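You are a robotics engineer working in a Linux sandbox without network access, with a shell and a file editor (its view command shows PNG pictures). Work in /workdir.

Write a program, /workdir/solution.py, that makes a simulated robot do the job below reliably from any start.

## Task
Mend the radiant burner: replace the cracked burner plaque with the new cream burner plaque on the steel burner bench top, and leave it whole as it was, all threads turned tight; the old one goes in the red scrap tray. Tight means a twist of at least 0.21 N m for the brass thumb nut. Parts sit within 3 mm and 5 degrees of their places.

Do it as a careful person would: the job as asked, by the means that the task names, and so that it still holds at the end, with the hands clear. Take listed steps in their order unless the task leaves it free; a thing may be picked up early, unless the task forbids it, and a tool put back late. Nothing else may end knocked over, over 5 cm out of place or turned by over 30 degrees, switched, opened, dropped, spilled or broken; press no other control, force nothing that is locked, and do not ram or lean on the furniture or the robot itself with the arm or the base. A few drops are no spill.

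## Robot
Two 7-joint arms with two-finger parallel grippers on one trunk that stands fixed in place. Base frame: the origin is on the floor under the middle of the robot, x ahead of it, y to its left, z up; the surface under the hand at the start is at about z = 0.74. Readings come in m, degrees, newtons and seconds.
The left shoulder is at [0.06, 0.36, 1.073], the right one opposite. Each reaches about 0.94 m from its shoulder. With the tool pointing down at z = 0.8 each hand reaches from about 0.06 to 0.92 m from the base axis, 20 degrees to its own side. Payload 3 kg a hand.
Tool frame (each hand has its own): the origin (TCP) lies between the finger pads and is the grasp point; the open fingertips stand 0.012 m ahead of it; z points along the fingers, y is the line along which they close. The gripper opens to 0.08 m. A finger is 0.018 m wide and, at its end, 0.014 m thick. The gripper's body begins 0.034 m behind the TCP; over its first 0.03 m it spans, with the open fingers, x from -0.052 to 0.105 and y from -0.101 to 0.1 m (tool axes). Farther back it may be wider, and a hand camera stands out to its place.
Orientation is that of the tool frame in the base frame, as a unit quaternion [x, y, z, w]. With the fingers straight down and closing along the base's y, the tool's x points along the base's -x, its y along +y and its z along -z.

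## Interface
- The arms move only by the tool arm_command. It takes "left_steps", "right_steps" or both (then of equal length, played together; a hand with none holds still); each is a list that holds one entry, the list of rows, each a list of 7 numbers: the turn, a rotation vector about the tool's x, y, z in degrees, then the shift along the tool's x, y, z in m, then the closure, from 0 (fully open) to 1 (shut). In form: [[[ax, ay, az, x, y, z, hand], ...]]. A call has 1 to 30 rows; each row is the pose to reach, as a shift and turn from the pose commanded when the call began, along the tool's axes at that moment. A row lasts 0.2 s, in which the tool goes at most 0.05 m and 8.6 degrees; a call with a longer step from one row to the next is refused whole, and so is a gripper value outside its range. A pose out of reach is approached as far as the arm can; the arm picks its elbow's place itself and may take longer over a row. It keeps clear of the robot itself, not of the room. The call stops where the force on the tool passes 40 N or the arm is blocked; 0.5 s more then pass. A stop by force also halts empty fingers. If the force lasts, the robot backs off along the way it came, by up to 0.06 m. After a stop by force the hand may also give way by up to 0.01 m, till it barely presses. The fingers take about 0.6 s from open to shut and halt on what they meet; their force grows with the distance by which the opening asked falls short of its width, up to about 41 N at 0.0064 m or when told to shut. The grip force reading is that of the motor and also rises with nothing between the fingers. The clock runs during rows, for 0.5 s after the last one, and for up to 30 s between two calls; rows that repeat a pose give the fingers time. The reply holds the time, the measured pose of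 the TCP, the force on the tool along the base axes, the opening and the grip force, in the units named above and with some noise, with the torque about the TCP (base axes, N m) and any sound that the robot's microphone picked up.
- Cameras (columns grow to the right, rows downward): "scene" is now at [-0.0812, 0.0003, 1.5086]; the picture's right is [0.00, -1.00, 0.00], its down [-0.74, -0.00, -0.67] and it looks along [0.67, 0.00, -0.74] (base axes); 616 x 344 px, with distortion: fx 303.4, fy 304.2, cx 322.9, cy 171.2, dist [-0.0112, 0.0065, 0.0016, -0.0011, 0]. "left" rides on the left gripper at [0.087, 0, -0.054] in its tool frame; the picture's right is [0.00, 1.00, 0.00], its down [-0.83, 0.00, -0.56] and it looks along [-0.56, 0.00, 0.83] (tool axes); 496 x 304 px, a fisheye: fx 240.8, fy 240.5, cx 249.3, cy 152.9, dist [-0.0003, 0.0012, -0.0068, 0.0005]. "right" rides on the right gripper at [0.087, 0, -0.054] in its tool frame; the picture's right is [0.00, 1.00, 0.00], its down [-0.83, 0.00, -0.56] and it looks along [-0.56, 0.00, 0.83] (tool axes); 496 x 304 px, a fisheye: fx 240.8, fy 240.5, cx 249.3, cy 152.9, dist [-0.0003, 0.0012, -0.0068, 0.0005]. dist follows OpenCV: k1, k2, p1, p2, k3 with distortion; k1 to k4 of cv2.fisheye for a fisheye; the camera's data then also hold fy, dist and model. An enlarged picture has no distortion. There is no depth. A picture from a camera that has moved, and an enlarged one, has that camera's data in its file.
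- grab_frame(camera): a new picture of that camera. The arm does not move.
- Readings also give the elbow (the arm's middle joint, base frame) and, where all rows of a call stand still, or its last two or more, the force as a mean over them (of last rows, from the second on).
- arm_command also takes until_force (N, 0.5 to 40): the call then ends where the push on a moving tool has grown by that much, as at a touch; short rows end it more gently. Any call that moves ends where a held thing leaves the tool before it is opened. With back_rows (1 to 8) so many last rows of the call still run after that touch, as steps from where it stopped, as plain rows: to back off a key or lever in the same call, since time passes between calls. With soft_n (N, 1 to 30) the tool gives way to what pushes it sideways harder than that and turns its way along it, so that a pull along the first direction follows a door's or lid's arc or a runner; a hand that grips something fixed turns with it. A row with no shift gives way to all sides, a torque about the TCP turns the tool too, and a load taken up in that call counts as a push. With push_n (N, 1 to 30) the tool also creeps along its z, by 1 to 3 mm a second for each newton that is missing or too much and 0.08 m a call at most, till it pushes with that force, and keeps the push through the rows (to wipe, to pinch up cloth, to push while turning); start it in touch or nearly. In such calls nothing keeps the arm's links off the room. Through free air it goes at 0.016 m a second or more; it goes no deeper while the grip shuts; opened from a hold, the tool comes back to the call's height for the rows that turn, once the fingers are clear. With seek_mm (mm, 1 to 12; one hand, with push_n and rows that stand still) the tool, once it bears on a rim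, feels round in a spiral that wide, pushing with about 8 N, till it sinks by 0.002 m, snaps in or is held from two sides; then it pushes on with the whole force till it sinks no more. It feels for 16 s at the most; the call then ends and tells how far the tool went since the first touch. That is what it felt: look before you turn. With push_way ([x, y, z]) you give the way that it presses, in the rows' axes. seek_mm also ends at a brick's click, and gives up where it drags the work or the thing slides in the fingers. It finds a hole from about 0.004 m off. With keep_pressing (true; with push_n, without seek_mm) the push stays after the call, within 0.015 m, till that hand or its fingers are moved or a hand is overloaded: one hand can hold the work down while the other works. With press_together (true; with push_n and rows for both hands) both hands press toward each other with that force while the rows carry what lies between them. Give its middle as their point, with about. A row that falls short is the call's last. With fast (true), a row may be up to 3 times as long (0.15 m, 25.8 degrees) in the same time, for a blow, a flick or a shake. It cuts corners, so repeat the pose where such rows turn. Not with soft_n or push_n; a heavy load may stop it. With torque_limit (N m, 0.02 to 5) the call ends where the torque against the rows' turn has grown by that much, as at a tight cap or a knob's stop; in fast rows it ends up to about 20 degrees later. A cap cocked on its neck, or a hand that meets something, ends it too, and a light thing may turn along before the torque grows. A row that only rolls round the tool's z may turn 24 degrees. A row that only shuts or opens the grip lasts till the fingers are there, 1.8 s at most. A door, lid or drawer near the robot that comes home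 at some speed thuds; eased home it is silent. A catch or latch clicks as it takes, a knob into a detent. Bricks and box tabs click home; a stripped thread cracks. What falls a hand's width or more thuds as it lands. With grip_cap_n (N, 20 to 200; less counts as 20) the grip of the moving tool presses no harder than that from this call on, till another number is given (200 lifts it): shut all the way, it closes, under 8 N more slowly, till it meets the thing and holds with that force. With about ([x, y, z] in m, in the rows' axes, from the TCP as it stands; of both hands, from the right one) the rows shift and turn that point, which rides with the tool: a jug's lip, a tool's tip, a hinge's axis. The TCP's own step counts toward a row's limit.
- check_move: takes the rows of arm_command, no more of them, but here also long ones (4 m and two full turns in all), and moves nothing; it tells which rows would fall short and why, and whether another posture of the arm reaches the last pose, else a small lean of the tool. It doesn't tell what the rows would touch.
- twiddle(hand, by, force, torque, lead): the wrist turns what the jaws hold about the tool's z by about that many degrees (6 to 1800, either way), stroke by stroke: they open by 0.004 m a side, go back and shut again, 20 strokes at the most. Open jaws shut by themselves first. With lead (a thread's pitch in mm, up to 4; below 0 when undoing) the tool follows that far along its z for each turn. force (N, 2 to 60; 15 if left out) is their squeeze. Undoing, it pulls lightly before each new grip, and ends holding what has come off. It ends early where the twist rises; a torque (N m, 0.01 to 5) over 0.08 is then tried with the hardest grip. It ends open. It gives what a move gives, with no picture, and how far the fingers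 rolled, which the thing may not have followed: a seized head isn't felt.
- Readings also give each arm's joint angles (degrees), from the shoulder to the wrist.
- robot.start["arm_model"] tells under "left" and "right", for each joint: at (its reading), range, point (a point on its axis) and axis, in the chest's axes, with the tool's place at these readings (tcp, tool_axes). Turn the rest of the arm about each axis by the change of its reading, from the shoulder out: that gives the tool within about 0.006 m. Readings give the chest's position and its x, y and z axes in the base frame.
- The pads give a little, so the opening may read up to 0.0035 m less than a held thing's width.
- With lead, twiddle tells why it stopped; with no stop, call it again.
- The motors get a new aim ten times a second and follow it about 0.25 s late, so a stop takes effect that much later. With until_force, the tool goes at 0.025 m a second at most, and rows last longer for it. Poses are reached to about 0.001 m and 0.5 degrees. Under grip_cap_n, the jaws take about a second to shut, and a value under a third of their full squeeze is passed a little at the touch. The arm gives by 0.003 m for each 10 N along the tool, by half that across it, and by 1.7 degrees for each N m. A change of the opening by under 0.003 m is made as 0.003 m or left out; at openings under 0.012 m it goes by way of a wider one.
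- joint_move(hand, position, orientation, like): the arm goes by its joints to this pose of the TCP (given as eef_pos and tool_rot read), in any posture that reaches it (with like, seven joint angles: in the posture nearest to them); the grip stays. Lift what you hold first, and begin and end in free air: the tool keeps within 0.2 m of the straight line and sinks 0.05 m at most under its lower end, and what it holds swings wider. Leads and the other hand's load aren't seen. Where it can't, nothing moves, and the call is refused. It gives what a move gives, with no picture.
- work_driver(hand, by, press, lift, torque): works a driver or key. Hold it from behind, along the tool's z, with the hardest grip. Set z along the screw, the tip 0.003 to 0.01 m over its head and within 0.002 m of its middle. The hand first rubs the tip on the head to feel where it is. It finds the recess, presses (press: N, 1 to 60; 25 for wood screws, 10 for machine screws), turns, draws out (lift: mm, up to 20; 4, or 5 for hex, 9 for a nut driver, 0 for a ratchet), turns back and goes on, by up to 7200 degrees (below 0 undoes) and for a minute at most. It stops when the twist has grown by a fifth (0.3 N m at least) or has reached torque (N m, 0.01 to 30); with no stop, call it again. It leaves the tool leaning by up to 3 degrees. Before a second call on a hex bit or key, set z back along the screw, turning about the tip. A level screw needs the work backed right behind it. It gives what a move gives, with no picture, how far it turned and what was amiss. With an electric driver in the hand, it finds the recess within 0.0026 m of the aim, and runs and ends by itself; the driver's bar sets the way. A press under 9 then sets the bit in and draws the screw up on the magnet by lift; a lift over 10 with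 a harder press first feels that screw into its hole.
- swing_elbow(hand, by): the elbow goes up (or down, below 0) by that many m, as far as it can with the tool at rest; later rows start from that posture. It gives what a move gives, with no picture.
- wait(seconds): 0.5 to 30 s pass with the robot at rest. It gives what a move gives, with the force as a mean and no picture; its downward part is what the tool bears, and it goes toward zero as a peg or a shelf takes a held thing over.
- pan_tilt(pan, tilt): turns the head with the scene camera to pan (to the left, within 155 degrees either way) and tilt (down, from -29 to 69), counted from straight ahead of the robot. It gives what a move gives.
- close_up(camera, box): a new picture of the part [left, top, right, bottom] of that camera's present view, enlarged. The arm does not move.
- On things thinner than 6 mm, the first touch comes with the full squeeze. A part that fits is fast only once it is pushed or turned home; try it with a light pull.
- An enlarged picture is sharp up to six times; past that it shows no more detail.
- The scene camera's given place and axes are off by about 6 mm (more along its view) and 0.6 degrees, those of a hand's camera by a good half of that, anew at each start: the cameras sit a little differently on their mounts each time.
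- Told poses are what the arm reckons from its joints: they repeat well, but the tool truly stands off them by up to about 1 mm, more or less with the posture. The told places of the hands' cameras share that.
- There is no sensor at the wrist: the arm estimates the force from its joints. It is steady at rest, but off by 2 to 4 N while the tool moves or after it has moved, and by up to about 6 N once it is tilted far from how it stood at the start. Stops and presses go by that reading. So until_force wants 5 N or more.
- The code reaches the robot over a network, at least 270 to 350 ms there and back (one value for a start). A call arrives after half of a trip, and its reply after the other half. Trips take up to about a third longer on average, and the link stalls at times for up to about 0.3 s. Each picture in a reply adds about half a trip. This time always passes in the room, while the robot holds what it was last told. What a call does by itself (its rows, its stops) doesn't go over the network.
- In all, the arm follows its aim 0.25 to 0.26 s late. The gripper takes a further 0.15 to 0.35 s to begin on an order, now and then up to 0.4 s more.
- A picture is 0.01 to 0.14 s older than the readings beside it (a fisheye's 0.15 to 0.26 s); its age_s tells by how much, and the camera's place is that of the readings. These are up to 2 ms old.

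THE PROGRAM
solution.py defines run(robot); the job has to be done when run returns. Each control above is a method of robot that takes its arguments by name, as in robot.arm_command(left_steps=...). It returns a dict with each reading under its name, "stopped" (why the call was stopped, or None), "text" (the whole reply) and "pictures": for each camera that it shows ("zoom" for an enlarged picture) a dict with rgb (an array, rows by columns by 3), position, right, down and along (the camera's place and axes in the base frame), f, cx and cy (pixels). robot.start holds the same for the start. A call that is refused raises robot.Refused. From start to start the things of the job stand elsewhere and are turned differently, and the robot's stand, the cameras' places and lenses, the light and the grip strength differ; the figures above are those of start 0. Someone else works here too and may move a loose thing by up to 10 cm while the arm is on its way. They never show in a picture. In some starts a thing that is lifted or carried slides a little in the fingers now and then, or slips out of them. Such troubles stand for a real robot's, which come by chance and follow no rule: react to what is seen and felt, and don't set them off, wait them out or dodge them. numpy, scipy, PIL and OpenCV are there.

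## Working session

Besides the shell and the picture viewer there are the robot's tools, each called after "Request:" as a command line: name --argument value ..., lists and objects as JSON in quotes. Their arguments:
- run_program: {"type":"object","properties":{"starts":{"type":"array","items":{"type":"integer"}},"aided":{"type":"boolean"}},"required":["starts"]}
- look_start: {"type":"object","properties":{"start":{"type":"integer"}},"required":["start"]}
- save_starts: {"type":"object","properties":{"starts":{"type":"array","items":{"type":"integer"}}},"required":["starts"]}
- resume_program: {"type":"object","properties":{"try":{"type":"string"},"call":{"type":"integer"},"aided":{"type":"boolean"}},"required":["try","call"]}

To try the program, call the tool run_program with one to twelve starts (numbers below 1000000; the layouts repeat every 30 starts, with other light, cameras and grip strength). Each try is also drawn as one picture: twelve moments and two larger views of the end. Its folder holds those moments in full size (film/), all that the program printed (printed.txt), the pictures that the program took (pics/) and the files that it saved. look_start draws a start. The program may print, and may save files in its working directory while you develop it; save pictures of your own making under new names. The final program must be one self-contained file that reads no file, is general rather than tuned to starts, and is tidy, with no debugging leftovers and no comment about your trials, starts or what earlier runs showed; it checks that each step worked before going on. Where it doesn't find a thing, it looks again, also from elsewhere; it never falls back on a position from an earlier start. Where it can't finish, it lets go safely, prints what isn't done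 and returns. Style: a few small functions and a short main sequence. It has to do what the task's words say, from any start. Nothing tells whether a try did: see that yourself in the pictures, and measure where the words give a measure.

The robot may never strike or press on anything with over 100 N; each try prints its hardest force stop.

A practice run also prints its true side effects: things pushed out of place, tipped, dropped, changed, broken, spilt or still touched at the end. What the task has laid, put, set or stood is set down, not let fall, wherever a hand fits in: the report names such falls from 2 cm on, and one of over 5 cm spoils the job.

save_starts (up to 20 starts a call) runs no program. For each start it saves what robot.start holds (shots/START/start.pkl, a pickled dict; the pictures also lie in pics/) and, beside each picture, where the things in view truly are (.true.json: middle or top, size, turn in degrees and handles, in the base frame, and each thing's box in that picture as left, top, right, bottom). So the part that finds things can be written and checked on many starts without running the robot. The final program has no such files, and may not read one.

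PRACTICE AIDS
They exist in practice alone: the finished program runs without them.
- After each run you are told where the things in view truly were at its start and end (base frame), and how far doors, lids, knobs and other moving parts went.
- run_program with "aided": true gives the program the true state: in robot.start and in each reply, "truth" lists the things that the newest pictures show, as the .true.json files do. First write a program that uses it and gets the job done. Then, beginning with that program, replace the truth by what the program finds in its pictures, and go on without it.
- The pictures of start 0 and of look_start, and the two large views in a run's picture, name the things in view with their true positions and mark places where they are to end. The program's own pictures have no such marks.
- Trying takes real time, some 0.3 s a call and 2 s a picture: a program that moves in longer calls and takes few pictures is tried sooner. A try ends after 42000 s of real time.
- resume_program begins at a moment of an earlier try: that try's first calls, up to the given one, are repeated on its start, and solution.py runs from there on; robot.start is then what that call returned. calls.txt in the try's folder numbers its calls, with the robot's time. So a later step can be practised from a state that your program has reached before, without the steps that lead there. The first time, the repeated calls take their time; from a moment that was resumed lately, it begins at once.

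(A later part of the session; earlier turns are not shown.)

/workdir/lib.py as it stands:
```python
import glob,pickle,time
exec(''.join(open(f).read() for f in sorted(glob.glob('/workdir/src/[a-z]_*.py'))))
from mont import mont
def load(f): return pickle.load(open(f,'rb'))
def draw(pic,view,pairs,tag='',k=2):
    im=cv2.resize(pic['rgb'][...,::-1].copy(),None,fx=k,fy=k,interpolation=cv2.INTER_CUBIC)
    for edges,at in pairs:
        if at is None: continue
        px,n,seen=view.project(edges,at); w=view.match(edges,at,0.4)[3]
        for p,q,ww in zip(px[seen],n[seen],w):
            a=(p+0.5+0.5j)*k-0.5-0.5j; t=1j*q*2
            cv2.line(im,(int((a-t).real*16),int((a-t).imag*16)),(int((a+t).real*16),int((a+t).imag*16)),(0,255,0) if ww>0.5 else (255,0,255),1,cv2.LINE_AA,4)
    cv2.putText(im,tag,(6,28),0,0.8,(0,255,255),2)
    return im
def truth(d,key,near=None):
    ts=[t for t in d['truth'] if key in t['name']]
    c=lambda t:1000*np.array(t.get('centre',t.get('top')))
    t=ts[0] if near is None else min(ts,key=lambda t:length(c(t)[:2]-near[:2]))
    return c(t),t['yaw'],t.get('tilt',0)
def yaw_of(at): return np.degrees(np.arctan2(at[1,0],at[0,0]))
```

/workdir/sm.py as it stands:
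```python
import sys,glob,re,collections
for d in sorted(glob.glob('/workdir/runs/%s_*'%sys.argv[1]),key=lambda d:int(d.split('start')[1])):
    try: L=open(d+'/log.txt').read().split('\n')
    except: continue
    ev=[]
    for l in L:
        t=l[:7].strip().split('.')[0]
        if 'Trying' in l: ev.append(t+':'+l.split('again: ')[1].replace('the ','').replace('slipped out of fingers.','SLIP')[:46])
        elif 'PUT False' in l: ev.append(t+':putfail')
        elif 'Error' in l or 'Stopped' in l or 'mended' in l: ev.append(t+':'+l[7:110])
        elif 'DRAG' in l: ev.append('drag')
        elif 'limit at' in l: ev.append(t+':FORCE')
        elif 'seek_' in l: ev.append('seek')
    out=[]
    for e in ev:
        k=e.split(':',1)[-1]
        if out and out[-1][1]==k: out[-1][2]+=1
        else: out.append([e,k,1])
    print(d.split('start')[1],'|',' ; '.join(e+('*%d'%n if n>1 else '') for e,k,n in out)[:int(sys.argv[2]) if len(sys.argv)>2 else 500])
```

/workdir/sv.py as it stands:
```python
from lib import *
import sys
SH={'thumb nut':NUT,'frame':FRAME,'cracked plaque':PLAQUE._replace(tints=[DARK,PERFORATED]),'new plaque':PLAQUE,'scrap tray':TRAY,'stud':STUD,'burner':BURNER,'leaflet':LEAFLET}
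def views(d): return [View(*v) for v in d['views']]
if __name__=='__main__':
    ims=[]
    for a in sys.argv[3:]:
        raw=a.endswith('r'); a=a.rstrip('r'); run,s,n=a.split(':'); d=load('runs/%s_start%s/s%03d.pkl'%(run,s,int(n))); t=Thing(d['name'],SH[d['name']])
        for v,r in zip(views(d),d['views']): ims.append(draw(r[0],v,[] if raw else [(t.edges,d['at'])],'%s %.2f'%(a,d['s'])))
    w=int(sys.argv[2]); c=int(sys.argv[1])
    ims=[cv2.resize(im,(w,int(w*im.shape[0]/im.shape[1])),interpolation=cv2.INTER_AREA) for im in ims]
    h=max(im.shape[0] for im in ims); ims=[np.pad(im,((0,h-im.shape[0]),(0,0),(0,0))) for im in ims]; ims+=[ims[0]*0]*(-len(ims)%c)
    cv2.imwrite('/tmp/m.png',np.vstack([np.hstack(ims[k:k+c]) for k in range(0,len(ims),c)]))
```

Request:
run_program --starts '[120,121,122,123,124,125,126,127,128,129,130,131]' --aided false

```text
start 120: the program ran to its end; ended at 1856 s after 867 calls; force stops 0; side effects: none; picture: runs/029_start120/film.png
truly, at the start (base frame, m): cream burner plaque middle [0.725, 0.234, 0.789], turned -90.0 degrees; cream burner plaque middle [0.725, 0.14, 0.789], turned -90.0 degrees; cream burner plaque middle [0.559, -0.143, 0.749], turned 106.0 degrees; plaque clamp frame middle [0.725, 0.14, 0.813], turned -90.0 degrees; brass thumb nut middle [0.725, 0.302, 0.811], turned -90.0 degrees; brass thumb nut middle [0.725, -0.022, 0.811], turned -90.0 degrees; cracked burner plaque middle [0.725, 0.046, 0.789], turned -90.0 degrees; red scrap tray top [0.522, 0.165, 0.744], turned 45.0 degrees; red scrap tray middle [0.522, 0.165, 0.756], turned 45.0 degrees; radiant burner body middle [0.725, 0.176, 0.778], turned -90.0 degrees
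truly, at the end (base frame, m): cream burner plaque middle [0.721, 0.233, 0.789], turned -90.0 degrees; cream burner plaque middle [0.721, 0.139, 0.789], turned -90.0 degrees; cream burner plaque middle [0.721, 0.045, 0.789], turned 90.0 degrees; plaque clamp frame middle [0.721, 0.139, 0.813], turned -90.0 degrees; brass thumb nut middle [0.721, 0.301, 0.811], turned -161.0 degrees; brass thumb nut middle [0.72, -0.023, 0.811], turned -22.0 degrees; cracked burner plaque middle [0.522, 0.167, 0.753], turned -44.0 degrees; red scrap tray top [0.522, 0.165, 0.744], turned 45.0 degrees; red scrap tray middle [0.522, 0.165, 0.756], turned 45.0 degrees
1855.5 The burner is mended.

start 121: the program ran to its end; ended at 1931 s after 902 calls; force stops 0; side effects: none; picture: runs/029_start121/film.png
truly, at the start (base frame, m): cream burner plaque middle [0.625, 0.234, 0.789], turned -90.0 degrees; cream burner plaque middle [0.625, 0.14, 0.789], turned -90.0 degrees; cream burner plaque middle [0.36, -0.155, 0.749], turned -104.0 degrees; plaque clamp frame middle [0.625, 0.14, 0.813], turned -90.0 degrees; brass thumb nut middle [0.625, 0.302, 0.811], turned -90.0 degrees; brass thumb nut middle [0.625, -0.022, 0.811], turned -90.0 degrees; cracked burner plaque middle [0.625, 0.046, 0.789], turned -90.0 degrees; red scrap tray top [0.443, 0.126, 0.744], turned 165.0 degrees; radiant burner body middle [0.625, 0.176, 0.778], turned -90.0 degrees; leaflet middle [0.843, 0.133, 0.873], turned -92.0 degrees; red scrap tray middle [0.443, 0.126, 0.756], turned 165.0 degrees
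truly, at the end (base frame, m): cream burner plaque middle [0.623, 0.233, 0.789], turned -90.0 degrees; cream burner plaque middle [0.623, 0.139, 0.789], turned -90.0 degrees; cream burner plaque middle [0.623, 0.045, 0.789], turned -90.0 degrees; plaque clamp frame middle [0.623, 0.138, 0.813], turned -90.0 degrees; brass thumb nut middle [0.623, 0.301, 0.811], turned -63.0 degrees; brass thumb nut middle [0.622, -0.023, 0.811], turned -34.0 degrees; cracked burner plaque middle [0.443, 0.126, 0.753], turned -96.0 degrees; red scrap tray top [0.443, 0.126, 0.744], turned 165.0 degrees
r where it was.
1931.2 The burner is mended.

start 122: the program ran to its end; ended at 1953 s after 891 calls; force stops 0; side effects: none; picture: runs/029_start122/film.png
truly, at the start (base frame, m): cream burner plaque middle [0.625, 0.284, 0.789], turned -90.0 degrees; cream burner plaque middle [0.625, 0.19, 0.789], turned -90.0 degrees; cream burner plaque middle [0.473, 0.021, 0.749], turned 95.0 degrees; plaque clamp frame middle [0.625, 0.19, 0.813], turned -90.0 degrees; brass thumb nut middle [0.625, 0.352, 0.811], turned -90.0 degrees; brass thumb nut middle [0.625, 0.028, 0.811], turned -90.0 degrees; cracked burner plaque middle [0.625, 0.096, 0.789], turned -90.0 degrees; red scrap tray top [0.549, -0.138, 0.744], turned 118.0 degrees; red scrap tray middle [0.549, -0.138, 0.756], turned 118.0 degrees; radiant burner body middle [0.625, 0.226, 0.778], turned -90.0 degrees
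truly, at the end (base frame, m): cream burner plaque middle [0.623, 0.283, 0.789], turned -90.0 degrees; cream burner plaque middle [0.623, 0.189, 0.789], turned -90.0 degrees; cream burner plaque middle [0.623, 0.095, 0.789], turned 90.0 degrees; plaque clamp frame middle [0.623, 0.189, 0.813], turned -90.0 degrees; brass thumb nut middle [0.622, 0.351, 0.811], turned -155.0 degrees; brass thumb nut middle [0.623, 0.027, 0.811], turned -32.0 degrees; cracked burner plaque middle [0.549, -0.138, 0.753], turned -141.0 degrees; red scrap tray top [0.549, -0.138, 0.744], turned 118.0 degrees; radiant burner body middle [0.622, 0.225, 0.778], turned -90.0 degrees
of the fingers.
1952.4 The burner is mended.

start 123: the program ran to its end; ended at 1984 s after 926 calls; force stops 0; side effects: none; picture: runs/029_start123/film.png
truly, at the start (base frame, m): cream burner plaque middle [0.625, 0.134, 0.789], turned -90.0 degrees; cream burner plaque middle [0.625, 0.04, 0.789], turned -90.0 degrees; cream burner plaque middle [0.445, 0.088, 0.749], turned 123.0 degrees; plaque clamp frame middle [0.625, 0.04, 0.813], turned -90.0 degrees; brass thumb nut middle [0.625, 0.202, 0.811], turned -90.0 degrees; brass thumb nut middle [0.625, -0.122, 0.811], turned -90.0 degrees; cracked burner plaque middle [0.625, -0.054, 0.789], turned -90.0 degrees; red scrap tray top [0.653, -0.309, 0.744], turned -98.0 degrees; red scrap tray middle [0.653, -0.309, 0.756], turned -98.0 degrees; radiant burner body middle [0.625, 0.076, 0.778], turned -90.0 degrees
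truly, at the end (base frame, m): cream burner plaque middle [0.621, 0.135, 0.789], turned -90.0 degrees; cream burner plaque middle [0.622, 0.041, 0.789], turned -90.0 degrees; cream burner plaque middle [0.622, -0.053, 0.789], turned 90.0 degrees; plaque clamp frame middle [0.621, 0.041, 0.813], turned -90.0 degrees; brass thumb nut middle [0.62, 0.203, 0.811], turned 41.0 degrees; brass thumb nut middle [0.622, -0.121, 0.811], turned -9.0 degrees; cracked burner plaque middle [0.653, -0.309, 0.753], turned -178.0 degrees; red scrap tray top [0.653, -0.309, 0.744], turned -98.0 degrees; red scrap tray middle [0.653, -0.309, 0.756], turned -98.0 degrees
 not come free.
1983.6 The burner is mended.

start 124: the program ran to its end; ended at 1849 s after 867 calls; force stops 0; side effects: none; picture: runs/029_start124/film.png
truly, at the start (base frame, m): cream burner plaque middle [0.725, 0.284, 0.789], turned -90.0 degrees; cream burner plaque middle [0.725, 0.19, 0.789], turned -90.0 degrees; cream burner plaque middle [0.59, 0.064, 0.749], turned 172.0 degrees; plaque clamp frame middle [0.725, 0.19, 0.813], turned -90.0 degrees; brass thumb nut middle [0.725, 0.352, 0.811], turned -90.0 degrees; brass thumb nut middle [0.725, 0.028, 0.811], turned -90.0 degrees; cracked burner plaque middle [0.725, 0.096, 0.789], turned -90.0 degrees; red scrap tray top [0.754, -0.077, 0.744], turned 12.0 degrees; red scrap tray middle [0.754, -0.077, 0.756], turned 12.0 degrees; radiant burner body middle [0.725, 0.226, 0.778], turned -90.0 degrees
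truly, at the end (base frame, m): cream burner plaque middle [0.725, 0.285, 0.789], turned -90.0 degrees; cream burner plaque middle [0.724, 0.19, 0.789], turned -90.0 degrees; cream burner plaque middle [0.724, 0.096, 0.789], turned 90.0 degrees; plaque clamp frame middle [0.725, 0.191, 0.813], turned -90.0 degrees; brass thumb nut middle [0.725, 0.352, 0.811], turned 81.0 degrees; brass thumb nut middle [0.723, 0.029, 0.811], turned 117.0 degrees; cracked burner plaque middle [0.755, -0.077, 0.753], turned -88.0 degrees; red scrap tray top [0.754, -0.077, 0.744], turned 12.0 degrees
1848.4 The burner is mended.

start 125: the program ran to its end; ended at 2002 s after 926 calls; force stops 0; side effects: none; picture: runs/029_start125/film.png
truly, at the start (base frame, m): cream burner plaque middle [0.625, 0.284, 0.789], turned -90.0 degrees; cream burner plaque middle [0.625, 0.19, 0.789], turned -90.0 degrees; cream burner plaque middle [0.492, 0.004, 0.749], turned -48.0 degrees; plaque clamp frame middle [0.625, 0.19, 0.813], turned -90.0 degrees; brass thumb nut middle [0.625, 0.352, 0.811], turned -90.0 degrees; brass thumb nut middle [0.625, 0.028, 0.811], turned -90.0 degrees; cracked burner plaque middle [0.625, 0.096, 0.789], turned -90.0 degrees; red scrap tray top [0.778, -0.018, 0.744], turned -100.0 degrees; radiant burner body middle [0.625, 0.226, 0.778], turned -90.0 degrees; red scrap tray middle [0.778, -0.018, 0.756], turned -100.0 degrees; leaflet middle [0.864, 0.305, 0.873], turned -84.0 degrees
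truly, at the end (base frame, m): cream burner plaque middle [0.623, 0.285, 0.789], turned -90.0 degrees; cream burner plaque middle [0.623, 0.191, 0.789], turned -90.0 degrees; cream burner plaque middle [0.623, 0.097, 0.789], turned -90.0 degrees; plaque clamp frame middle [0.623, 0.192, 0.813], turned -90.0 degrees; brass thumb nut middle [0.622, 0.353, 0.811], turned -140.0 degrees; brass thumb nut middle [0.623, 0.029, 0.811], turned 163.0 degrees; cracked burner plaque middle [0.779, -0.017, 0.753], turned -85.0 degrees; red scrap tray top [0.778, -0.018, 0.744], turned -100.0 degrees; radiant burner body middle [0.622, 0.227, 0.778], turned -90.0 degrees
r where it was.
2002.0 The burner is mended.

start 126: the program ran to its end; ended at 1793 s after 841 calls; force stops 0; side effects: none; picture: runs/029_start126/film.png
truly, at the start (base frame, m): cream burner plaque middle [0.725, 0.184, 0.789], turned -90.0 degrees; cream burner plaque middle [0.725, 0.09, 0.789], turned -90.0 degrees; cream burner plaque middle [0.555, -0.082, 0.749], turned 149.0 degrees; plaque clamp frame middle [0.725, 0.09, 0.813], turned -90.0 degrees; brass thumb nut middle [0.725, 0.252, 0.811], turned -90.0 degrees; brass thumb nut middle [0.725, -0.072, 0.811], turned -90.0 degrees; cracked burner plaque middle [0.725, -0.004, 0.789], turned -90.0 degrees; red scrap tray top [0.739, -0.26, 0.744], turned -74.0 degrees; radiant burner body middle [0.725, 0.126, 0.778], turned -90.0 degrees; red scrap tray middle [0.739, -0.26, 0.756], turned -74.0 degrees
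truly, at the end (base frame, m): cream burner plaque middle [0.722, 0.184, 0.789], turned -90.0 degrees; cream burner plaque middle [0.721, 0.09, 0.789], turned -90.0 degrees; cream burner plaque middle [0.72, -0.005, 0.789], turned 89.0 degrees; plaque clamp frame middle [0.721, 0.089, 0.813], turned -91.0 degrees; brass thumb nut middle [0.722, 0.252, 0.811], turned 59.0 degrees; brass thumb nut middle [0.719, -0.072, 0.811], turned -22.0 degrees; cracked burner plaque middle [0.738, -0.259, 0.753], turned -154.0 degrees; red scrap tray top [0.739, -0.26, 0.744], turned -74.0 degrees
1793.2 The burner is mended.

start 127: the program ran to its end; ended at 1806 s after 865 calls; force stops 0; side effects: none; picture: runs/029_start127/film.png
truly, at the start (base frame, m): cream burner plaque middle [0.725, 0.184, 0.789], turned -90.0 degrees; cream burner plaque middle [0.725, 0.09, 0.789], turned -90.0 degrees; cream burner plaque middle [0.443, -0.038, 0.749], turned 124.0 degrees; plaque clamp frame middle [0.725, 0.09, 0.813], turned -90.0 degrees; brass thumb nut middle [0.725, 0.252, 0.811], turned -90.0 degrees; brass thumb nut middle [0.725, -0.072, 0.811], turned -90.0 degrees; cracked burner plaque middle [0.725, -0.004, 0.789], turned -90.0 degrees; red scrap tray top [0.708, -0.194, 0.744], turned -166.0 degrees; red scrap tray middle [0.708, -0.194, 0.756], turned -166.0 degrees; radiant burner body middle [0.725, 0.126, 0.778], turned -90.0 degrees
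truly, at the end (base frame, m): cream burner plaque middle [0.723, 0.184, 0.789], turned -90.0 degrees; cream burner plaque middle [0.723, 0.09, 0.789], turned -90.0 degrees; cream burner plaque middle [0.722, -0.004, 0.789], turned 90.0 degrees; plaque clamp frame middle [0.723, 0.089, 0.813], turned -90.0 degrees; brass thumb nut middle [0.723, 0.252, 0.811], turned 45.0 degrees; brass thumb nut middle [0.721, -0.072, 0.811], turned -50.0 degrees; cracked burner plaque middle [0.708, -0.194, 0.753], turned -86.0 degrees; red scrap tray top [0.708, -0.194, 0.744], turned -166.0 degrees
1805.4 The burner is mended.

start 128: the program ran to its end; ended at 1882 s after 878 calls; force stops 0; side effects: none; picture: runs/029_start128/film.png
truly, at the start (base frame, m): cream burner plaque middle [0.675, 0.234, 0.789], turned -90.0 degrees; cream burner plaque middle [0.675, 0.14, 0.789], turned -90.0 degrees; cream burner plaque middle [0.545, 0.174, 0.749], turned -78.0 degrees; plaque clamp frame middle [0.675, 0.14, 0.813], turned -90.0 degrees; brass thumb nut middle [0.675, 0.302, 0.811], turned -90.0 degrees; brass thumb nut middle [0.675, -0.022, 0.811], turned -90.0 degrees; cracked burner plaque middle [0.675, 0.046, 0.789], turned -90.0 degrees; red scrap tray top [0.621, -0.169, 0.744], turned -104.0 degrees; red scrap tray middle [0.621, -0.169, 0.756], turned -104.0 degrees; radiant burner body middle [0.675, 0.176, 0.778], turned -90.0 degrees
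truly, at the end (base frame, m): cream burner plaque middle [0.675, 0.234, 0.789], turned -90.0 degrees; cream burner plaque middle [0.675, 0.14, 0.789], turned -90.0 degrees; cream burner plaque middle [0.675, 0.046, 0.789], turned -90.0 degrees; plaque clamp frame middle [0.676, 0.14, 0.813], turned -90.0 degrees; brass thumb nut middle [0.674, 0.302, 0.811], turned 44.0 degrees; brass thumb nut middle [0.675, -0.022, 0.811], turned 150.0 degrees; cracked burner plaque middle [0.622, -0.168, 0.753], turned 175.0 degrees; red scrap tray top [0.621, -0.169, 0.744], turned -104.0 degrees
1881.8 The burner is mended.

start 129: the program ran to its end; ended at 1802 s after 858 calls; force stops 0; side effects: none; picture: runs/029_start129/film.png
truly, at the start (base frame, m): cream burner plaque middle [0.725, 0.134, 0.789], turned -90.0 degrees; cream burner plaque middle [0.725, 0.04, 0.789], turned -90.0 degrees; cream burner plaque middle [0.604, 0.145, 0.749], turned -154.0 degrees; plaque clamp frame middle [0.725, 0.04, 0.813], turned -90.0 degrees; brass thumb nut middle [0.725, 0.202, 0.811], turned -90.0 degrees; brass thumb nut middle [0.725, -0.122, 0.811], turned -90.0 degrees; cracked burner plaque middle [0.725, -0.054, 0.789], turned -90.0 degrees; red scrap tray top [0.771, -0.29, 0.744], turned -113.0 degrees; red scrap tray middle [0.771, -0.29, 0.756], turned -113.0 degrees; radiant burner body middle [0.725, 0.076, 0.778], turned -90.0 degrees
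truly, at the end (base frame, m): cream burner plaque middle [0.723, 0.133, 0.789], turned -90.0 degrees; cream burner plaque middle [0.723, 0.039, 0.789], turned -90.0 degrees; cream burner plaque middle [0.722, -0.055, 0.789], turned 89.0 degrees; plaque clamp frame middle [0.723, 0.04, 0.813], turned -90.0 degrees; brass thumb nut middle [0.723, 0.201, 0.811], turned 102.0 degrees; brass thumb nut middle [0.722, -0.123, 0.811], turned -34.0 degrees; cracked burner plaque middle [0.772, -0.29, 0.753], turned 167.0 degrees; red scrap tray top [0.771, -0.29, 0.744], turned -113.0 degrees
1801.7 The burner is mended.

start 130: the program ran to its end; ended at 1940 s after 935 calls; force stops 0; side effects: none; picture: runs/029_start130/film.png
truly, at the start (base frame, m): cream burner plaque middle [0.675, 0.084, 0.789], turned -90.0 degrees; cream burner plaque middle [0.675, -0.01, 0.789], turned -90.0 degrees; cream burner plaque middle [0.437, -0.296, 0.749], turned -154.0 degrees; plaque clamp frame middle [0.675, -0.01, 0.813], turned -90.0 degrees; brass thumb nut middle [0.675, 0.152, 0.811], turned -90.0 degrees; brass thumb nut middle [0.675, -0.172, 0.811], turned -90.0 degrees; cracked burner plaque middle [0.675, -0.104, 0.789], turned -90.0 degrees; red scrap tray top [0.779, -0.332, 0.744], turned -81.0 degrees; red scrap tray middle [0.779, -0.332, 0.756], turned -81.0 degrees; radiant burner body middle [0.675, 0.026, 0.778], turned -90.0 degrees; leaflet middle [0.853, -0.01, 0.873], turned -84.0 degrees
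truly, at the end (base frame, m): cream burner plaque middle [0.676, 0.082, 0.789], turned -90.0 degrees; cream burner plaque middle [0.676, -0.012, 0.789], turned -90.0 degrees; cream burner plaque middle [0.677, -0.105, 0.789], turned -90.0 degrees; plaque clamp frame middle [0.677, -0.012, 0.813], turned -90.0 degrees; brass thumb nut middle [0.675, 0.15, 0.811], turned -166.0 degrees; brass thumb nut middle [0.676, -0.174, 0.811], turned 147.0 degrees; cracked burner plaque middle [0.78, -0.332, 0.753], turned -160.0 degrees; red scrap tray top [0.779, -0.332, 0.744], turned -81.0 degrees
1940.1 The burner is mended.

start 131: the program ran to its end; ended at 1818 s after 879 calls; force stops 0; side effects: none; picture: runs/029_start131/film.png
truly, at the start (base frame, m): cream burner plaque middle [0.675, 0.284, 0.789], turned -90.0 degrees; cream burner plaque middle [0.675, 0.19, 0.789], turned -90.0 degrees; cream burner plaque middle [0.526, 0.26, 0.749], turned -28.0 degrees; plaque clamp frame middle [0.675, 0.19, 0.813], turned -90.0 degrees; brass thumb nut middle [0.675, 0.352, 0.811], turned -90.0 degrees; brass thumb nut middle [0.675, 0.028, 0.811], turned -90.0 degrees; cracked burner plaque middle [0.675, 0.096, 0.789], turned -90.0 degrees; red scrap tray top [0.593, -0.134, 0.744], turned 18.0 degrees; red scrap tray middle [0.593, -0.134, 0.756], turned 18.0 degrees; radiant burner body middle [0.675, 0.226, 0.778], turned -90.0 degrees
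truly, at the end (base frame, m): cream burner plaque middle [0.676, 0.284, 0.789], turned -90.0 degrees; cream burner plaque middle [0.675, 0.19, 0.789], turned -90.0 degrees; cream burner plaque middle [0.676, 0.096, 0.789], turned -90.0 degrees; plaque clamp frame middle [0.675, 0.19, 0.813], turned -90.0 degrees; brass thumb nut middle [0.675, 0.352, 0.811], turned 10.0 degrees; brass thumb nut middle [0.675, 0.028, 0.811], turned -31.0 degrees; cracked burner plaque middle [0.594, -0.134, 0.753], turned -81.0 degrees; red scrap tray top [0.593, -0.134, 0.744], turned 18.0 degrees
1817.8 The burner is mended.
```

```bash
cd /workdir && python sm.py 029 300; grep -B12 -A14 "come free" runs/029_start123/log.txt | grep -v JM | cut -c1-190; echo; tail -32 runs/029_start124/log.txt | cut -c1-230
```

```text
120 | seek ; 1855:The burner is mended.
121 | 1476:thumb nut is no longer where it was. ; 1931:The burner is mended.
122 | 1164:frame SLIP ; 1952:The burner is mended.
123 | 720:thumb nut does not come free. ; seek*2 ; 1983:The burner is mended.
124 | 1848:The burner is mended.
125 | 998:cracked plaque SLIP ; 1377:thumb nut is no longer where it was. ; 2002:The burner is mended.
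126 | seek ; 1793:The burner is mended.
127 | 1805:The burner is mended.
128 | 1881:The burner is mended.
129 | 1801:The burner is mended.
130 | seek*4 ; 1184:putfail ; 1940:The burner is mended.
131 | 1817:The burner is mended.
 620.8 STEP unscrew thumb nut True real 572
 629.3   S033 inspect thumb nut 0.57 [623.9,202.8,820.0] yaw -67.1 tilt 0.0 2s
 650.0   S034 inspect scrap tray 0.61 [652.2,-308.8,739.6] yaw 82.4 tilt 0.0 1s
 670.7   S035 inspect new plaque 0.64 [445.1,88.5,748.6] yaw -56.6 tilt 0.0 1s
 692.0   S036 inspect thumb nut 0.59 [503.0,-220.0,752.6] yaw -19.4 tilt 0.0 2s
 704.8 PLAN thumb nut 2.1 left take [624.0,203.0,823.0] yaw -7 lean 0 put [505.0,321.0,755.0] yaw -0 lean 0
 712.0   S037 pick_up thumb nut 0.62 [623.4,203.0,819.8] yaw -38.5 tilt 1.0 0s
 720.2    | l until=18 [622.3,202.6,822.6] F [-0.0,-1.0,-1.0] Tz -0.02 stop r 3: TOUCH
 720.2 Trying again: the thumb nut does not come free.
 721.5    | l until=7 [622.4,202.6,822.5] F [0.0,0.0,-1.0] Tz -0.02 stop r 2: TOUCH
 734.8   S038 inspect thumb nut 0.58 [622.9,203.0,820.2] yaw -23.3 tilt 0.0 2s
 753.7   S039 inspect scrap tray 0.64 [652.2,-308.7,739.7] yaw 82.3 tilt 0.0 1s
 774.5   S040 inspect new plaque 0.70 [445.1,88.5,748.5] yaw -56.6 tilt 0.0 1s
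 796.1   S041 inspect thumb nut 0.60 [503.2,-219.9,751.8] yaw -73.7 tilt 0.0 2s
 808.5 PLAN thumb nut 2.1 left take [623.0,203.0,823.0] yaw -8 lean 0 put [505.0,321.0,755.0] yaw -0 lean 0
 815.8   S042 pick_up thumb nut 0.60 [622.4,203.1,820.1] yaw -1.0 tilt 1.1 0s
 824.7 PICKED thumb nut w 26.7
 830.2   S043 check_hold thumb nut 0.66 [505.7,321.1,794.1] yaw 5.7 tilt 0.7 0s
 843.0    | l until=7 [502.8,320.0,755.5] F [1.0,2.0,0.0] Tz -0.06 stop r 6: TOUCH
 843.0 PUT True [-0.9,-0.4,-0.2]

1468.3   S071 inspect thumb nut 0.57 [605.7,451.1,752.7] yaw 98.9 tilt 0.0 2s
1468.3 PLAN thumb nut 2.9 left take [606.0,451.0,756.0] yaw 9 lean 0 put [726.0,353.0,823.0] yaw -0 lean 0
1481.7   S072 inspect stud 0.46 [725.7,353.6,817.2] yaw 14.1 tilt 0.0 1s
1488.2   S073 pick_up thumb nut 0.61 [605.3,451.2,752.4] yaw -11.7 tilt 0.4 0s
1496.7 PICKED thumb nut w 27.0
1501.2   S074 check_hold thumb nut 0.60 [726.0,354.4,861.9] yaw -0.8 tilt 2.3 0s
1515.2    | l until=7 [725.8,352.9,822.4] F [-1.0,-1.0,3.0] Tz -0.05 stop r 14: TOUCH
1515.2 PUT True [-0.1,-0.4,-0.3]
1518.5 STEP fit thumb nut False real 1289
1518.5 STEP run_down thumb nut False real 1289
1526.3   S075 inspect thumb nut 0.58 [725.5,353.4,819.8] yaw 50.2 tilt 0.0 2s
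1526.3 STEP fit thumb nut True real 1297
1638.2 STEP run_down thumb nut False real 1412
1648.7   S076 inspect thumb nut 0.59 [726.1,353.6,814.4] yaw 14.0 tilt 0.0 2s
1648.7 STEP fit thumb nut True real 1421
1648.7 STEP run_down thumb nut True real 1421
1659.8   S077 inspect thumb nut 0.52 [724.2,29.6,814.3] yaw 83.6 tilt 0.0 2s
1717.0    | l torqu=0.4 [724.3,29.0,816.3] F [-1.0,1.0,2.0] Tz -0.28 stop r 4: torque grew by amount asked; commanded pose is now measured one
1723.9    | l torqu=0.4 [724.4,29.1,815.8] F [1.0,1.0,0.0] Tz 0.0 stop r 4: torque grew by amount asked; commanded pose is now measured one
1729.9    | l torqu=0.4 [724.4,29.4,815.9] F [1.0,1.0,0.0] Tz -0.2 stop r 3: torque grew by amount asked; commanded pose is now measured one
1736.2    | l torqu=0.4 [724.8,29.3,815.8] F [-1.0,-0.0,0.0] Tz 0.06 stop r 3: torque grew by amount asked; commanded pose is now measured one
1750.3   S078 inspect thumb nut 0.60 [723.9,29.4,813.5] yaw -1.1 tilt 0.0 3s
1750.3 STEP tighten thumb nut True real 1527
1761.5   S079 inspect thumb nut 0.57 [725.8,353.6,815.1] yaw 57.7 tilt 0.0 3s
1802.2    | l torqu=0.4 [725.9,353.1,817.3] F [1.0,0.0,0.0] Tz -0.08 stop r 5: torque grew by amount asked; commanded pose is now measured one
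1809.3    | l torqu=0.4 [726.1,353.2,817.1] F [4.0,1.0,1.0] Tz -0.16 stop r 4: torque grew by amount asked; commanded pose is now measured one
1816.2    | l torqu=0.4 [725.0,353.2,817.2] F [1.0,-1.0,0.0] Tz -0.33 stop r 4: torque grew by amount asked; commanded pose is now measured one
1822.6    | l torqu=0.4 [724.9,353.3,817.1] F [0.0,-1.0,1.0] Tz -0.19 stop r 4: torque grew by amount asked; commanded pose is now measured one
1837.4   S080 inspect thumb nut 0.62 [726.0,353.5,813.9] yaw 24.7 tilt 0.0 3s
1837.4 STEP tighten thumb nut True real 1620
1848.4    JM l [-4.0,-20.0,-16.0,150.0,-7.0,49.0,-15.0] -> [-20.0,-19.0,-0.0,150.0,0.0,49.0,-20.0] 
1848.4 The burner is mended.
```

View /workdir/runs/029_start122/film.png

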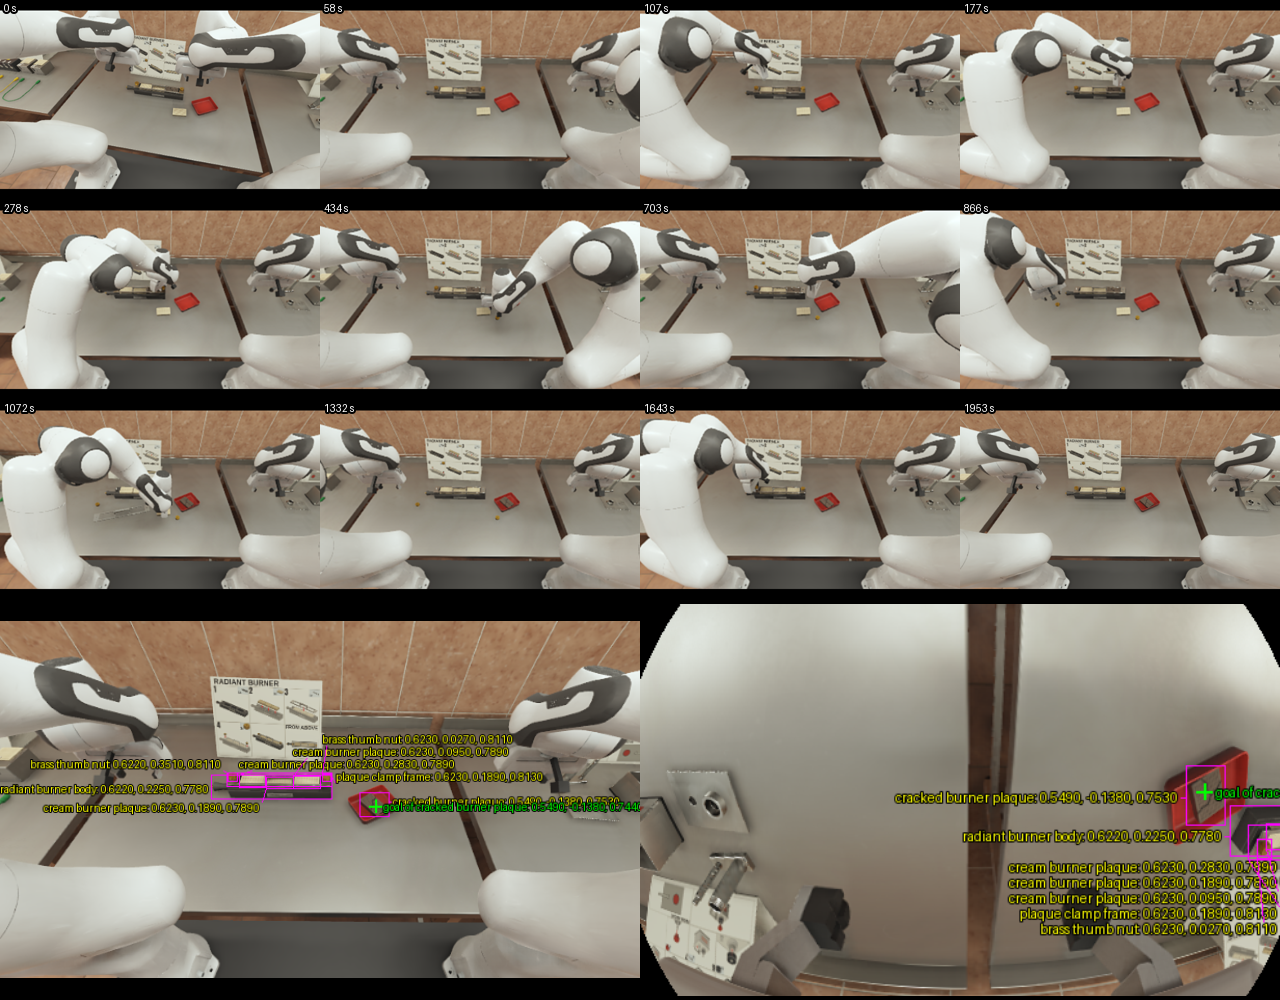

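```bash
cd /workdir && for s in 120 123 126; do echo == $s; grep -B7 -A4 "seek_" runs/029_start$s/log.txt | grep -v JM | cut -c1-210 | head -24; done; echo == 130; grep -B8 -A22 -m1 "seek_" runs/029_start130/log.txt | grep -v JM | cut -c1-210
```

```text
== 120
1443.2   S071 inspect thumb nut 0.56 [604.0,418.8,752.3] yaw 67.8 tilt 0.0 2s
1443.2 PLAN thumb nut 3.0 left take [604.0,419.0,755.0] yaw 8 lean 0 put [723.0,301.0,823.0] yaw -0 lean 0
1456.5   S072 inspect stud 0.42 [722.9,300.5,817.2] yaw 57.6 tilt 0.0 1s
1463.0   S073 pick_up thumb nut 0.62 [603.1,418.5,752.4] yaw 38.4 tilt 1.2 0s
1471.8 PICKED thumb nut w 27.0
1476.5   S074 check_hold thumb nut 0.65 [724.1,299.9,861.4] yaw 1.6 tilt 0.7 0s
1489.5    | l until=7 [723.0,300.5,831.3] F [0.0,-1.0,1.0] Tz 0.01 stop r 9: TOUCH
1495.3    | l push_=6 seek_=3 [721.1,300.5,824.0] F [-6.0,-1.0,2.0] Tz -0.04 left went since first touch: [-0.0016, -0.0001, 0.0] / stop r 3: it sank and bears again, or is held from two sides; commanded pose i
1497.1    | l until=7 [721.1,300.5,824.0] F [-1.0,-2.0,1.0] Tz -0.03 stop r 4: TOUCH
1497.1 PUT True [-1.6,0.2,0.1]
1500.4 STEP fit thumb nut False real 1259
1500.4 STEP run_down thumb nut False real 1259
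== 123
1121.5   S059 inspect new plaque 0.57 [445.2,88.7,748.8] yaw -56.7 tilt 0.0 2s
1121.5 PLAN new plaque 4.5 left take [445.0,89.0,761.0] yaw -57 lean 0 put [624.0,-53.0,801.0] yaw -90 lean 0
1132.9   S060 inspect stud 0.46 [622.5,-120.9,817.3] yaw 34.0 tilt 0.0 2s
1140.2   S061 pick_up new plaque 0.59 [445.1,88.6,748.4] yaw -56.6 tilt 0.2 0s
1149.2 PICKED new plaque w 53.4
1153.9   S062 check_hold new plaque 0.67 [622.4,-52.9,831.9] yaw -90.8 tilt 0.9 0s
1166.6    | l until=7 [623.6,-51.4,807.6] F [2.0,0.0,-1.0] Tz -0.03 stop r 8: TOUCH
1170.8    | l push_=6 seek_=3 [622.3,-52.0,800.4] F [1.0,0.0,0.0] Tz -0.14 left went since first touch: [-0.0017, -0.0002, -0.0069] / stop r 3: it sank and bears again, or is held from two sides; commanded pose
1172.3    | l until=7 [622.8,-52.3,800.4] F [1.0,1.0,-1.0] Tz -0.12 stop r 3: TOUCH
1172.3 PUT True [-0.6,-0.1,-0.1]
1175.4 STEP fit new plaque False real 985
--
1343.0 PLAN thumb nut 1.9 right take [503.0,-220.0,755.0] yaw 23 lean 0 put [621.0,-120.0,823.0] yaw 30 lean 0
1354.4   S071 inspect stud 0.42 [621.6,-121.0,817.3] yaw -10.7 tilt 0.0 1s
1360.9   S072 pick_up thumb nut 0.70 [503.2,-220.1,752.4] yaw 39.5 tilt 0.3 0s
1369.6 PICKED thumb nut w 27.0
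1374.1   S073 check_hold thumb nut 0.60 [621.4,-120.5,862.3] yaw 32.7 tilt 0.3 0s
1387.1    | r until=7 [622.4,-121.8,830.4] F [-0.0,0.0,0.0] Tz -0.06 stop r 9: TOUCH
1393.2    | r push_=6 seek_=3 [621.9,-121.9,822.9] F [1.0,-0.0,2.0] Tz 0.03 right went since first touch: [-0.0002, -0.0001, 0.0] / stop r 3: it sank and bears again, or is held from two sides; commanded pose i
1394.8    | r until=7 [621.9,-121.9,822.9] F [1.0,-0.0,2.0] Tz 0.04 stop r 3: TOUCH
1394.8 PUT True [-0.4,-0.1,-0.1]
1397.9 STEP fit thumb nut False real 1156
1397.9 STEP run_down thumb nut False real 1156
== 126
 979.0 PLAN new plaque 7.8 left take [554.0,-83.0,761.0] yaw -31 lean 0 put [724.0,-4.0,801.0] yaw -90 lean 0
 993.1   S055 inspect stud 0.49 [722.7,-72.2,816.6] yaw 12.7 tilt 0.0 2s
 999.6   S056 pick_up new plaque 0.66 [553.4,-82.1,749.0] yaw 149.4 tilt 179.7 0s
1009.0 PICKED new plaque w 53.4
1014.9   S057 check_hold new plaque 0.71 [721.9,-5.3,830.9] yaw 89.5 tilt 179.2 0s
1028.4    | l until=7 [724.8,-3.2,808.2] F [2.0,-0.0,2.0] Tz 0.0 stop r 9: TOUCH
1032.6    | l push_=6 seek_=3 [722.3,-2.6,800.9] F [3.0,-0.0,0.0] Tz -0.05 left went since first touch: [-0.0023, 0.0005, -0.007] / stop r 3: it sank and bears again, or is held from two sides; commanded pose i
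1034.3    | l until=7 [722.7,-2.9,800.7] F [1.0,0.0,1.0] Tz -0.07 stop r 3: TOUCH
1034.3 PUT True [-1.5,-0.4,-0.5]
1037.4 STEP fit new plaque False real 890
1060.3   S058 inspect new plaque 0.59 [721.3,-5.2,789.4] yaw 89.7 tilt 0.0 1s
== 130
1010.8   S059 inspect frame 0.35 [515.0,27.9,741.1] yaw -75.0 tilt 0.0 1s
1010.8 PLAN frame 5.1 left take [515.0,28.0,767.0] yaw -75 lean 0 put [675.0,-11.0,824.0] yaw -90 lean 0
1023.2   S060 inspect stud 0.34 [674.7,-173.2,816.6] yaw 57.3 tilt 0.0 1s
1032.0   S061 inspect stud 0.45 [674.6,151.2,817.6] yaw 80.4 tilt 0.0 1s
1038.8   S062 pick_up frame 0.41 [514.5,34.2,740.7] yaw -75.3 tilt 0.4 0s
1047.2 PICKED frame w 11.5
1051.6   S063 check_hold frame 0.40 [675.3,-8.4,837.4] yaw -89.8 tilt 1.1 0s
1063.3    | l until=7 [675.2,-12.6,843.4] F [-1.0,-2.0,0.0] Tz 0.04 stop r 10: TOUCH
1080.7    | l push_=6 seek_=3 [672.5,-11.8,843.1] F [0.0,-1.0,2.0] Tz -0.12 left went since first touch: [-0.0021, 0.0003, -0.0004]
1082.1    | l until=7 [672.3,-11.7,843.1] F [0.0,0.0,-1.0] Tz -0.12 stop r 3: TOUCH
1084.9   S064 check_hold frame 0.36 [673.4,-8.6,841.0] yaw -90.1 tilt 0.7 0s
1096.7    | l until=7 [673.5,-13.8,842.9] F [-0.0,-1.0,-1.0] Tz -0.09 stop r 9: TOUCH
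1113.8    | l push_=6 seek_=3 [671.3,-14.6,842.4] F [-0.0,-2.0,4.0] Tz -0.28 left went since first touch: [-0.0023, -0.0009, -0.0005]
1115.4    | l until=7 [671.0,-14.4,842.3] F [0.0,-1.0,-1.0] Tz -0.01 stop r 4: TOUCH
1118.0   S065 check_hold frame 0.36 [670.9,-12.9,840.3] yaw -89.6 tilt 1.0 1s
1129.8    | l until=7 [674.5,-12.2,842.7] F [0.0,-1.0,-2.0] Tz -0.07 stop r 9: TOUCH
1147.2    | l push_=6 seek_=3 [672.4,-12.1,842.2] F [-1.0,-2.0,4.0] Tz -0.31 left went since first touch: [-0.0022, 0.0002, -0.0002]
1148.8    | l until=7 [672.3,-12.0,842.2] F [-0.0,-1.0,0.0] Tz -0.02 stop r 4: TOUCH
1151.4   S066 check_hold frame 0.39 [672.8,-10.5,840.0] yaw -89.9 tilt 0.7 0s
1163.1    | l until=7 [675.7,-13.7,842.7] F [-1.0,-0.0,-0.0] Tz -0.11 stop r 9: TOUCH
1180.5    | l push_=6 seek_=3 [673.0,-13.2,842.7] F [-0.0,-2.0,2.0] Tz -0.26 left went since first touch: [-0.0023, 0.0003, 0.0]
1182.1    | l until=7 [672.8,-13.1,842.7] F [0.0,-0.0,-2.0] Tz -0.05 stop r 4: TOUCH
1184.7 PUT False [-0.8,0.4,41.7]
1188.7   S067 check_hold frame 0.36 [515.7,26.9,783.4] yaw -75.3 tilt 2.1 0s
1201.0    | l until=7 [516.8,26.1,766.0] F [0.0,-0.0,-1.0] Tz -0.04 stop r 6: TOUCH
1201.0 PUT True [0.9,-0.9,0.1]
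1204.2 STEP fit frame False real 1081
1213.5   S068 inspect frame 0.42 [518.0,20.6,740.0] yaw -75.1 tilt 0.0 1s
1222.1 PLAN frame 5.2 left take [518.0,21.0,766.0] yaw -75 lean 0 put [675.0,-11.0,824.0] yaw -90 lean 0
1236.0   S069 inspect stud 0.45 [674.4,-173.0,816.8] yaw -83.3 tilt 0.0 2s
1244.8   S070 inspect stud 0.42 [674.9,151.2,816.7] yaw 88.2 tilt 0.0 1s
```

```bash
cd /workdir && python sv.py 3 640 029:130:59 029:130:62 029:130:63 029:130:68; grep -A8 "S070" runs/029_start130/log.txt | cut -c1-120; grep "frame" runs/029_start130/log.txt | head -12 | cut -c1-130
```

```text
1244.8   S070 inspect stud 0.42 [674.9,151.2,816.7] yaw 88.2 tilt 0.0 1s
1252.0   S071 pick_up frame 0.57 [518.3,21.4,739.8] yaw -75.2 tilt 0.3 0s
1260.4 PICKED frame w 11.5
1265.1   S072 check_hold frame 0.49 [675.7,-9.4,840.8] yaw -89.9 tilt 0.9 0s
1280.3    | l until=7 [674.1,-11.2,824.0] F [-1.0,-1.0,-1.0] Tz -0.01 stop r 11: TOUCH
1280.3 PUT True [-0.1,-0.0,-0.2]
1283.6 STEP fit frame False real 1146
1304.4   S073 inspect frame 0.45 [674.7,-10.9,798.3] yaw -89.8 tilt 0.0 1s
1304.4 STEP fit frame True real 1159
 707.0   S040 inspect frame 0.59 [674.5,-10.7,798.1] yaw -90.2 tilt 0.0 1s
 770.8 PLAN frame 5.5 left take [674.0,-11.0,824.0] yaw -90 lean 0 put [515.0,29.0,766.0] yaw -75 lean 0
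 782.5   S045 pick_up frame 0.55 [674.7,-10.4,798.1] yaw -90.3 tilt 0.2 0s
 790.5 PICKED frame w 11.5
 795.7   S046 check_hold frame 0.48 [515.5,28.2,781.7] yaw -75.1 tilt 1.0 0s
 811.5 STEP park frame False real 733
 820.9   S047 inspect frame 0.35 [514.5,29.3,741.6] yaw -75.1 tilt 0.0 3s
 820.9 STEP park frame True real 742
1010.8   S059 inspect frame 0.35 [515.0,27.9,741.1] yaw -75.0 tilt 0.0 1s
1010.8 PLAN frame 5.1 left take [515.0,28.0,767.0] yaw -75 lean 0 put [675.0,-11.0,824.0] yaw -90 lean 0
1038.8   S062 pick_up frame 0.41 [514.5,34.2,740.7] yaw -75.3 tilt 0.4 0s
1047.2 PICKED frame w 11.5
```

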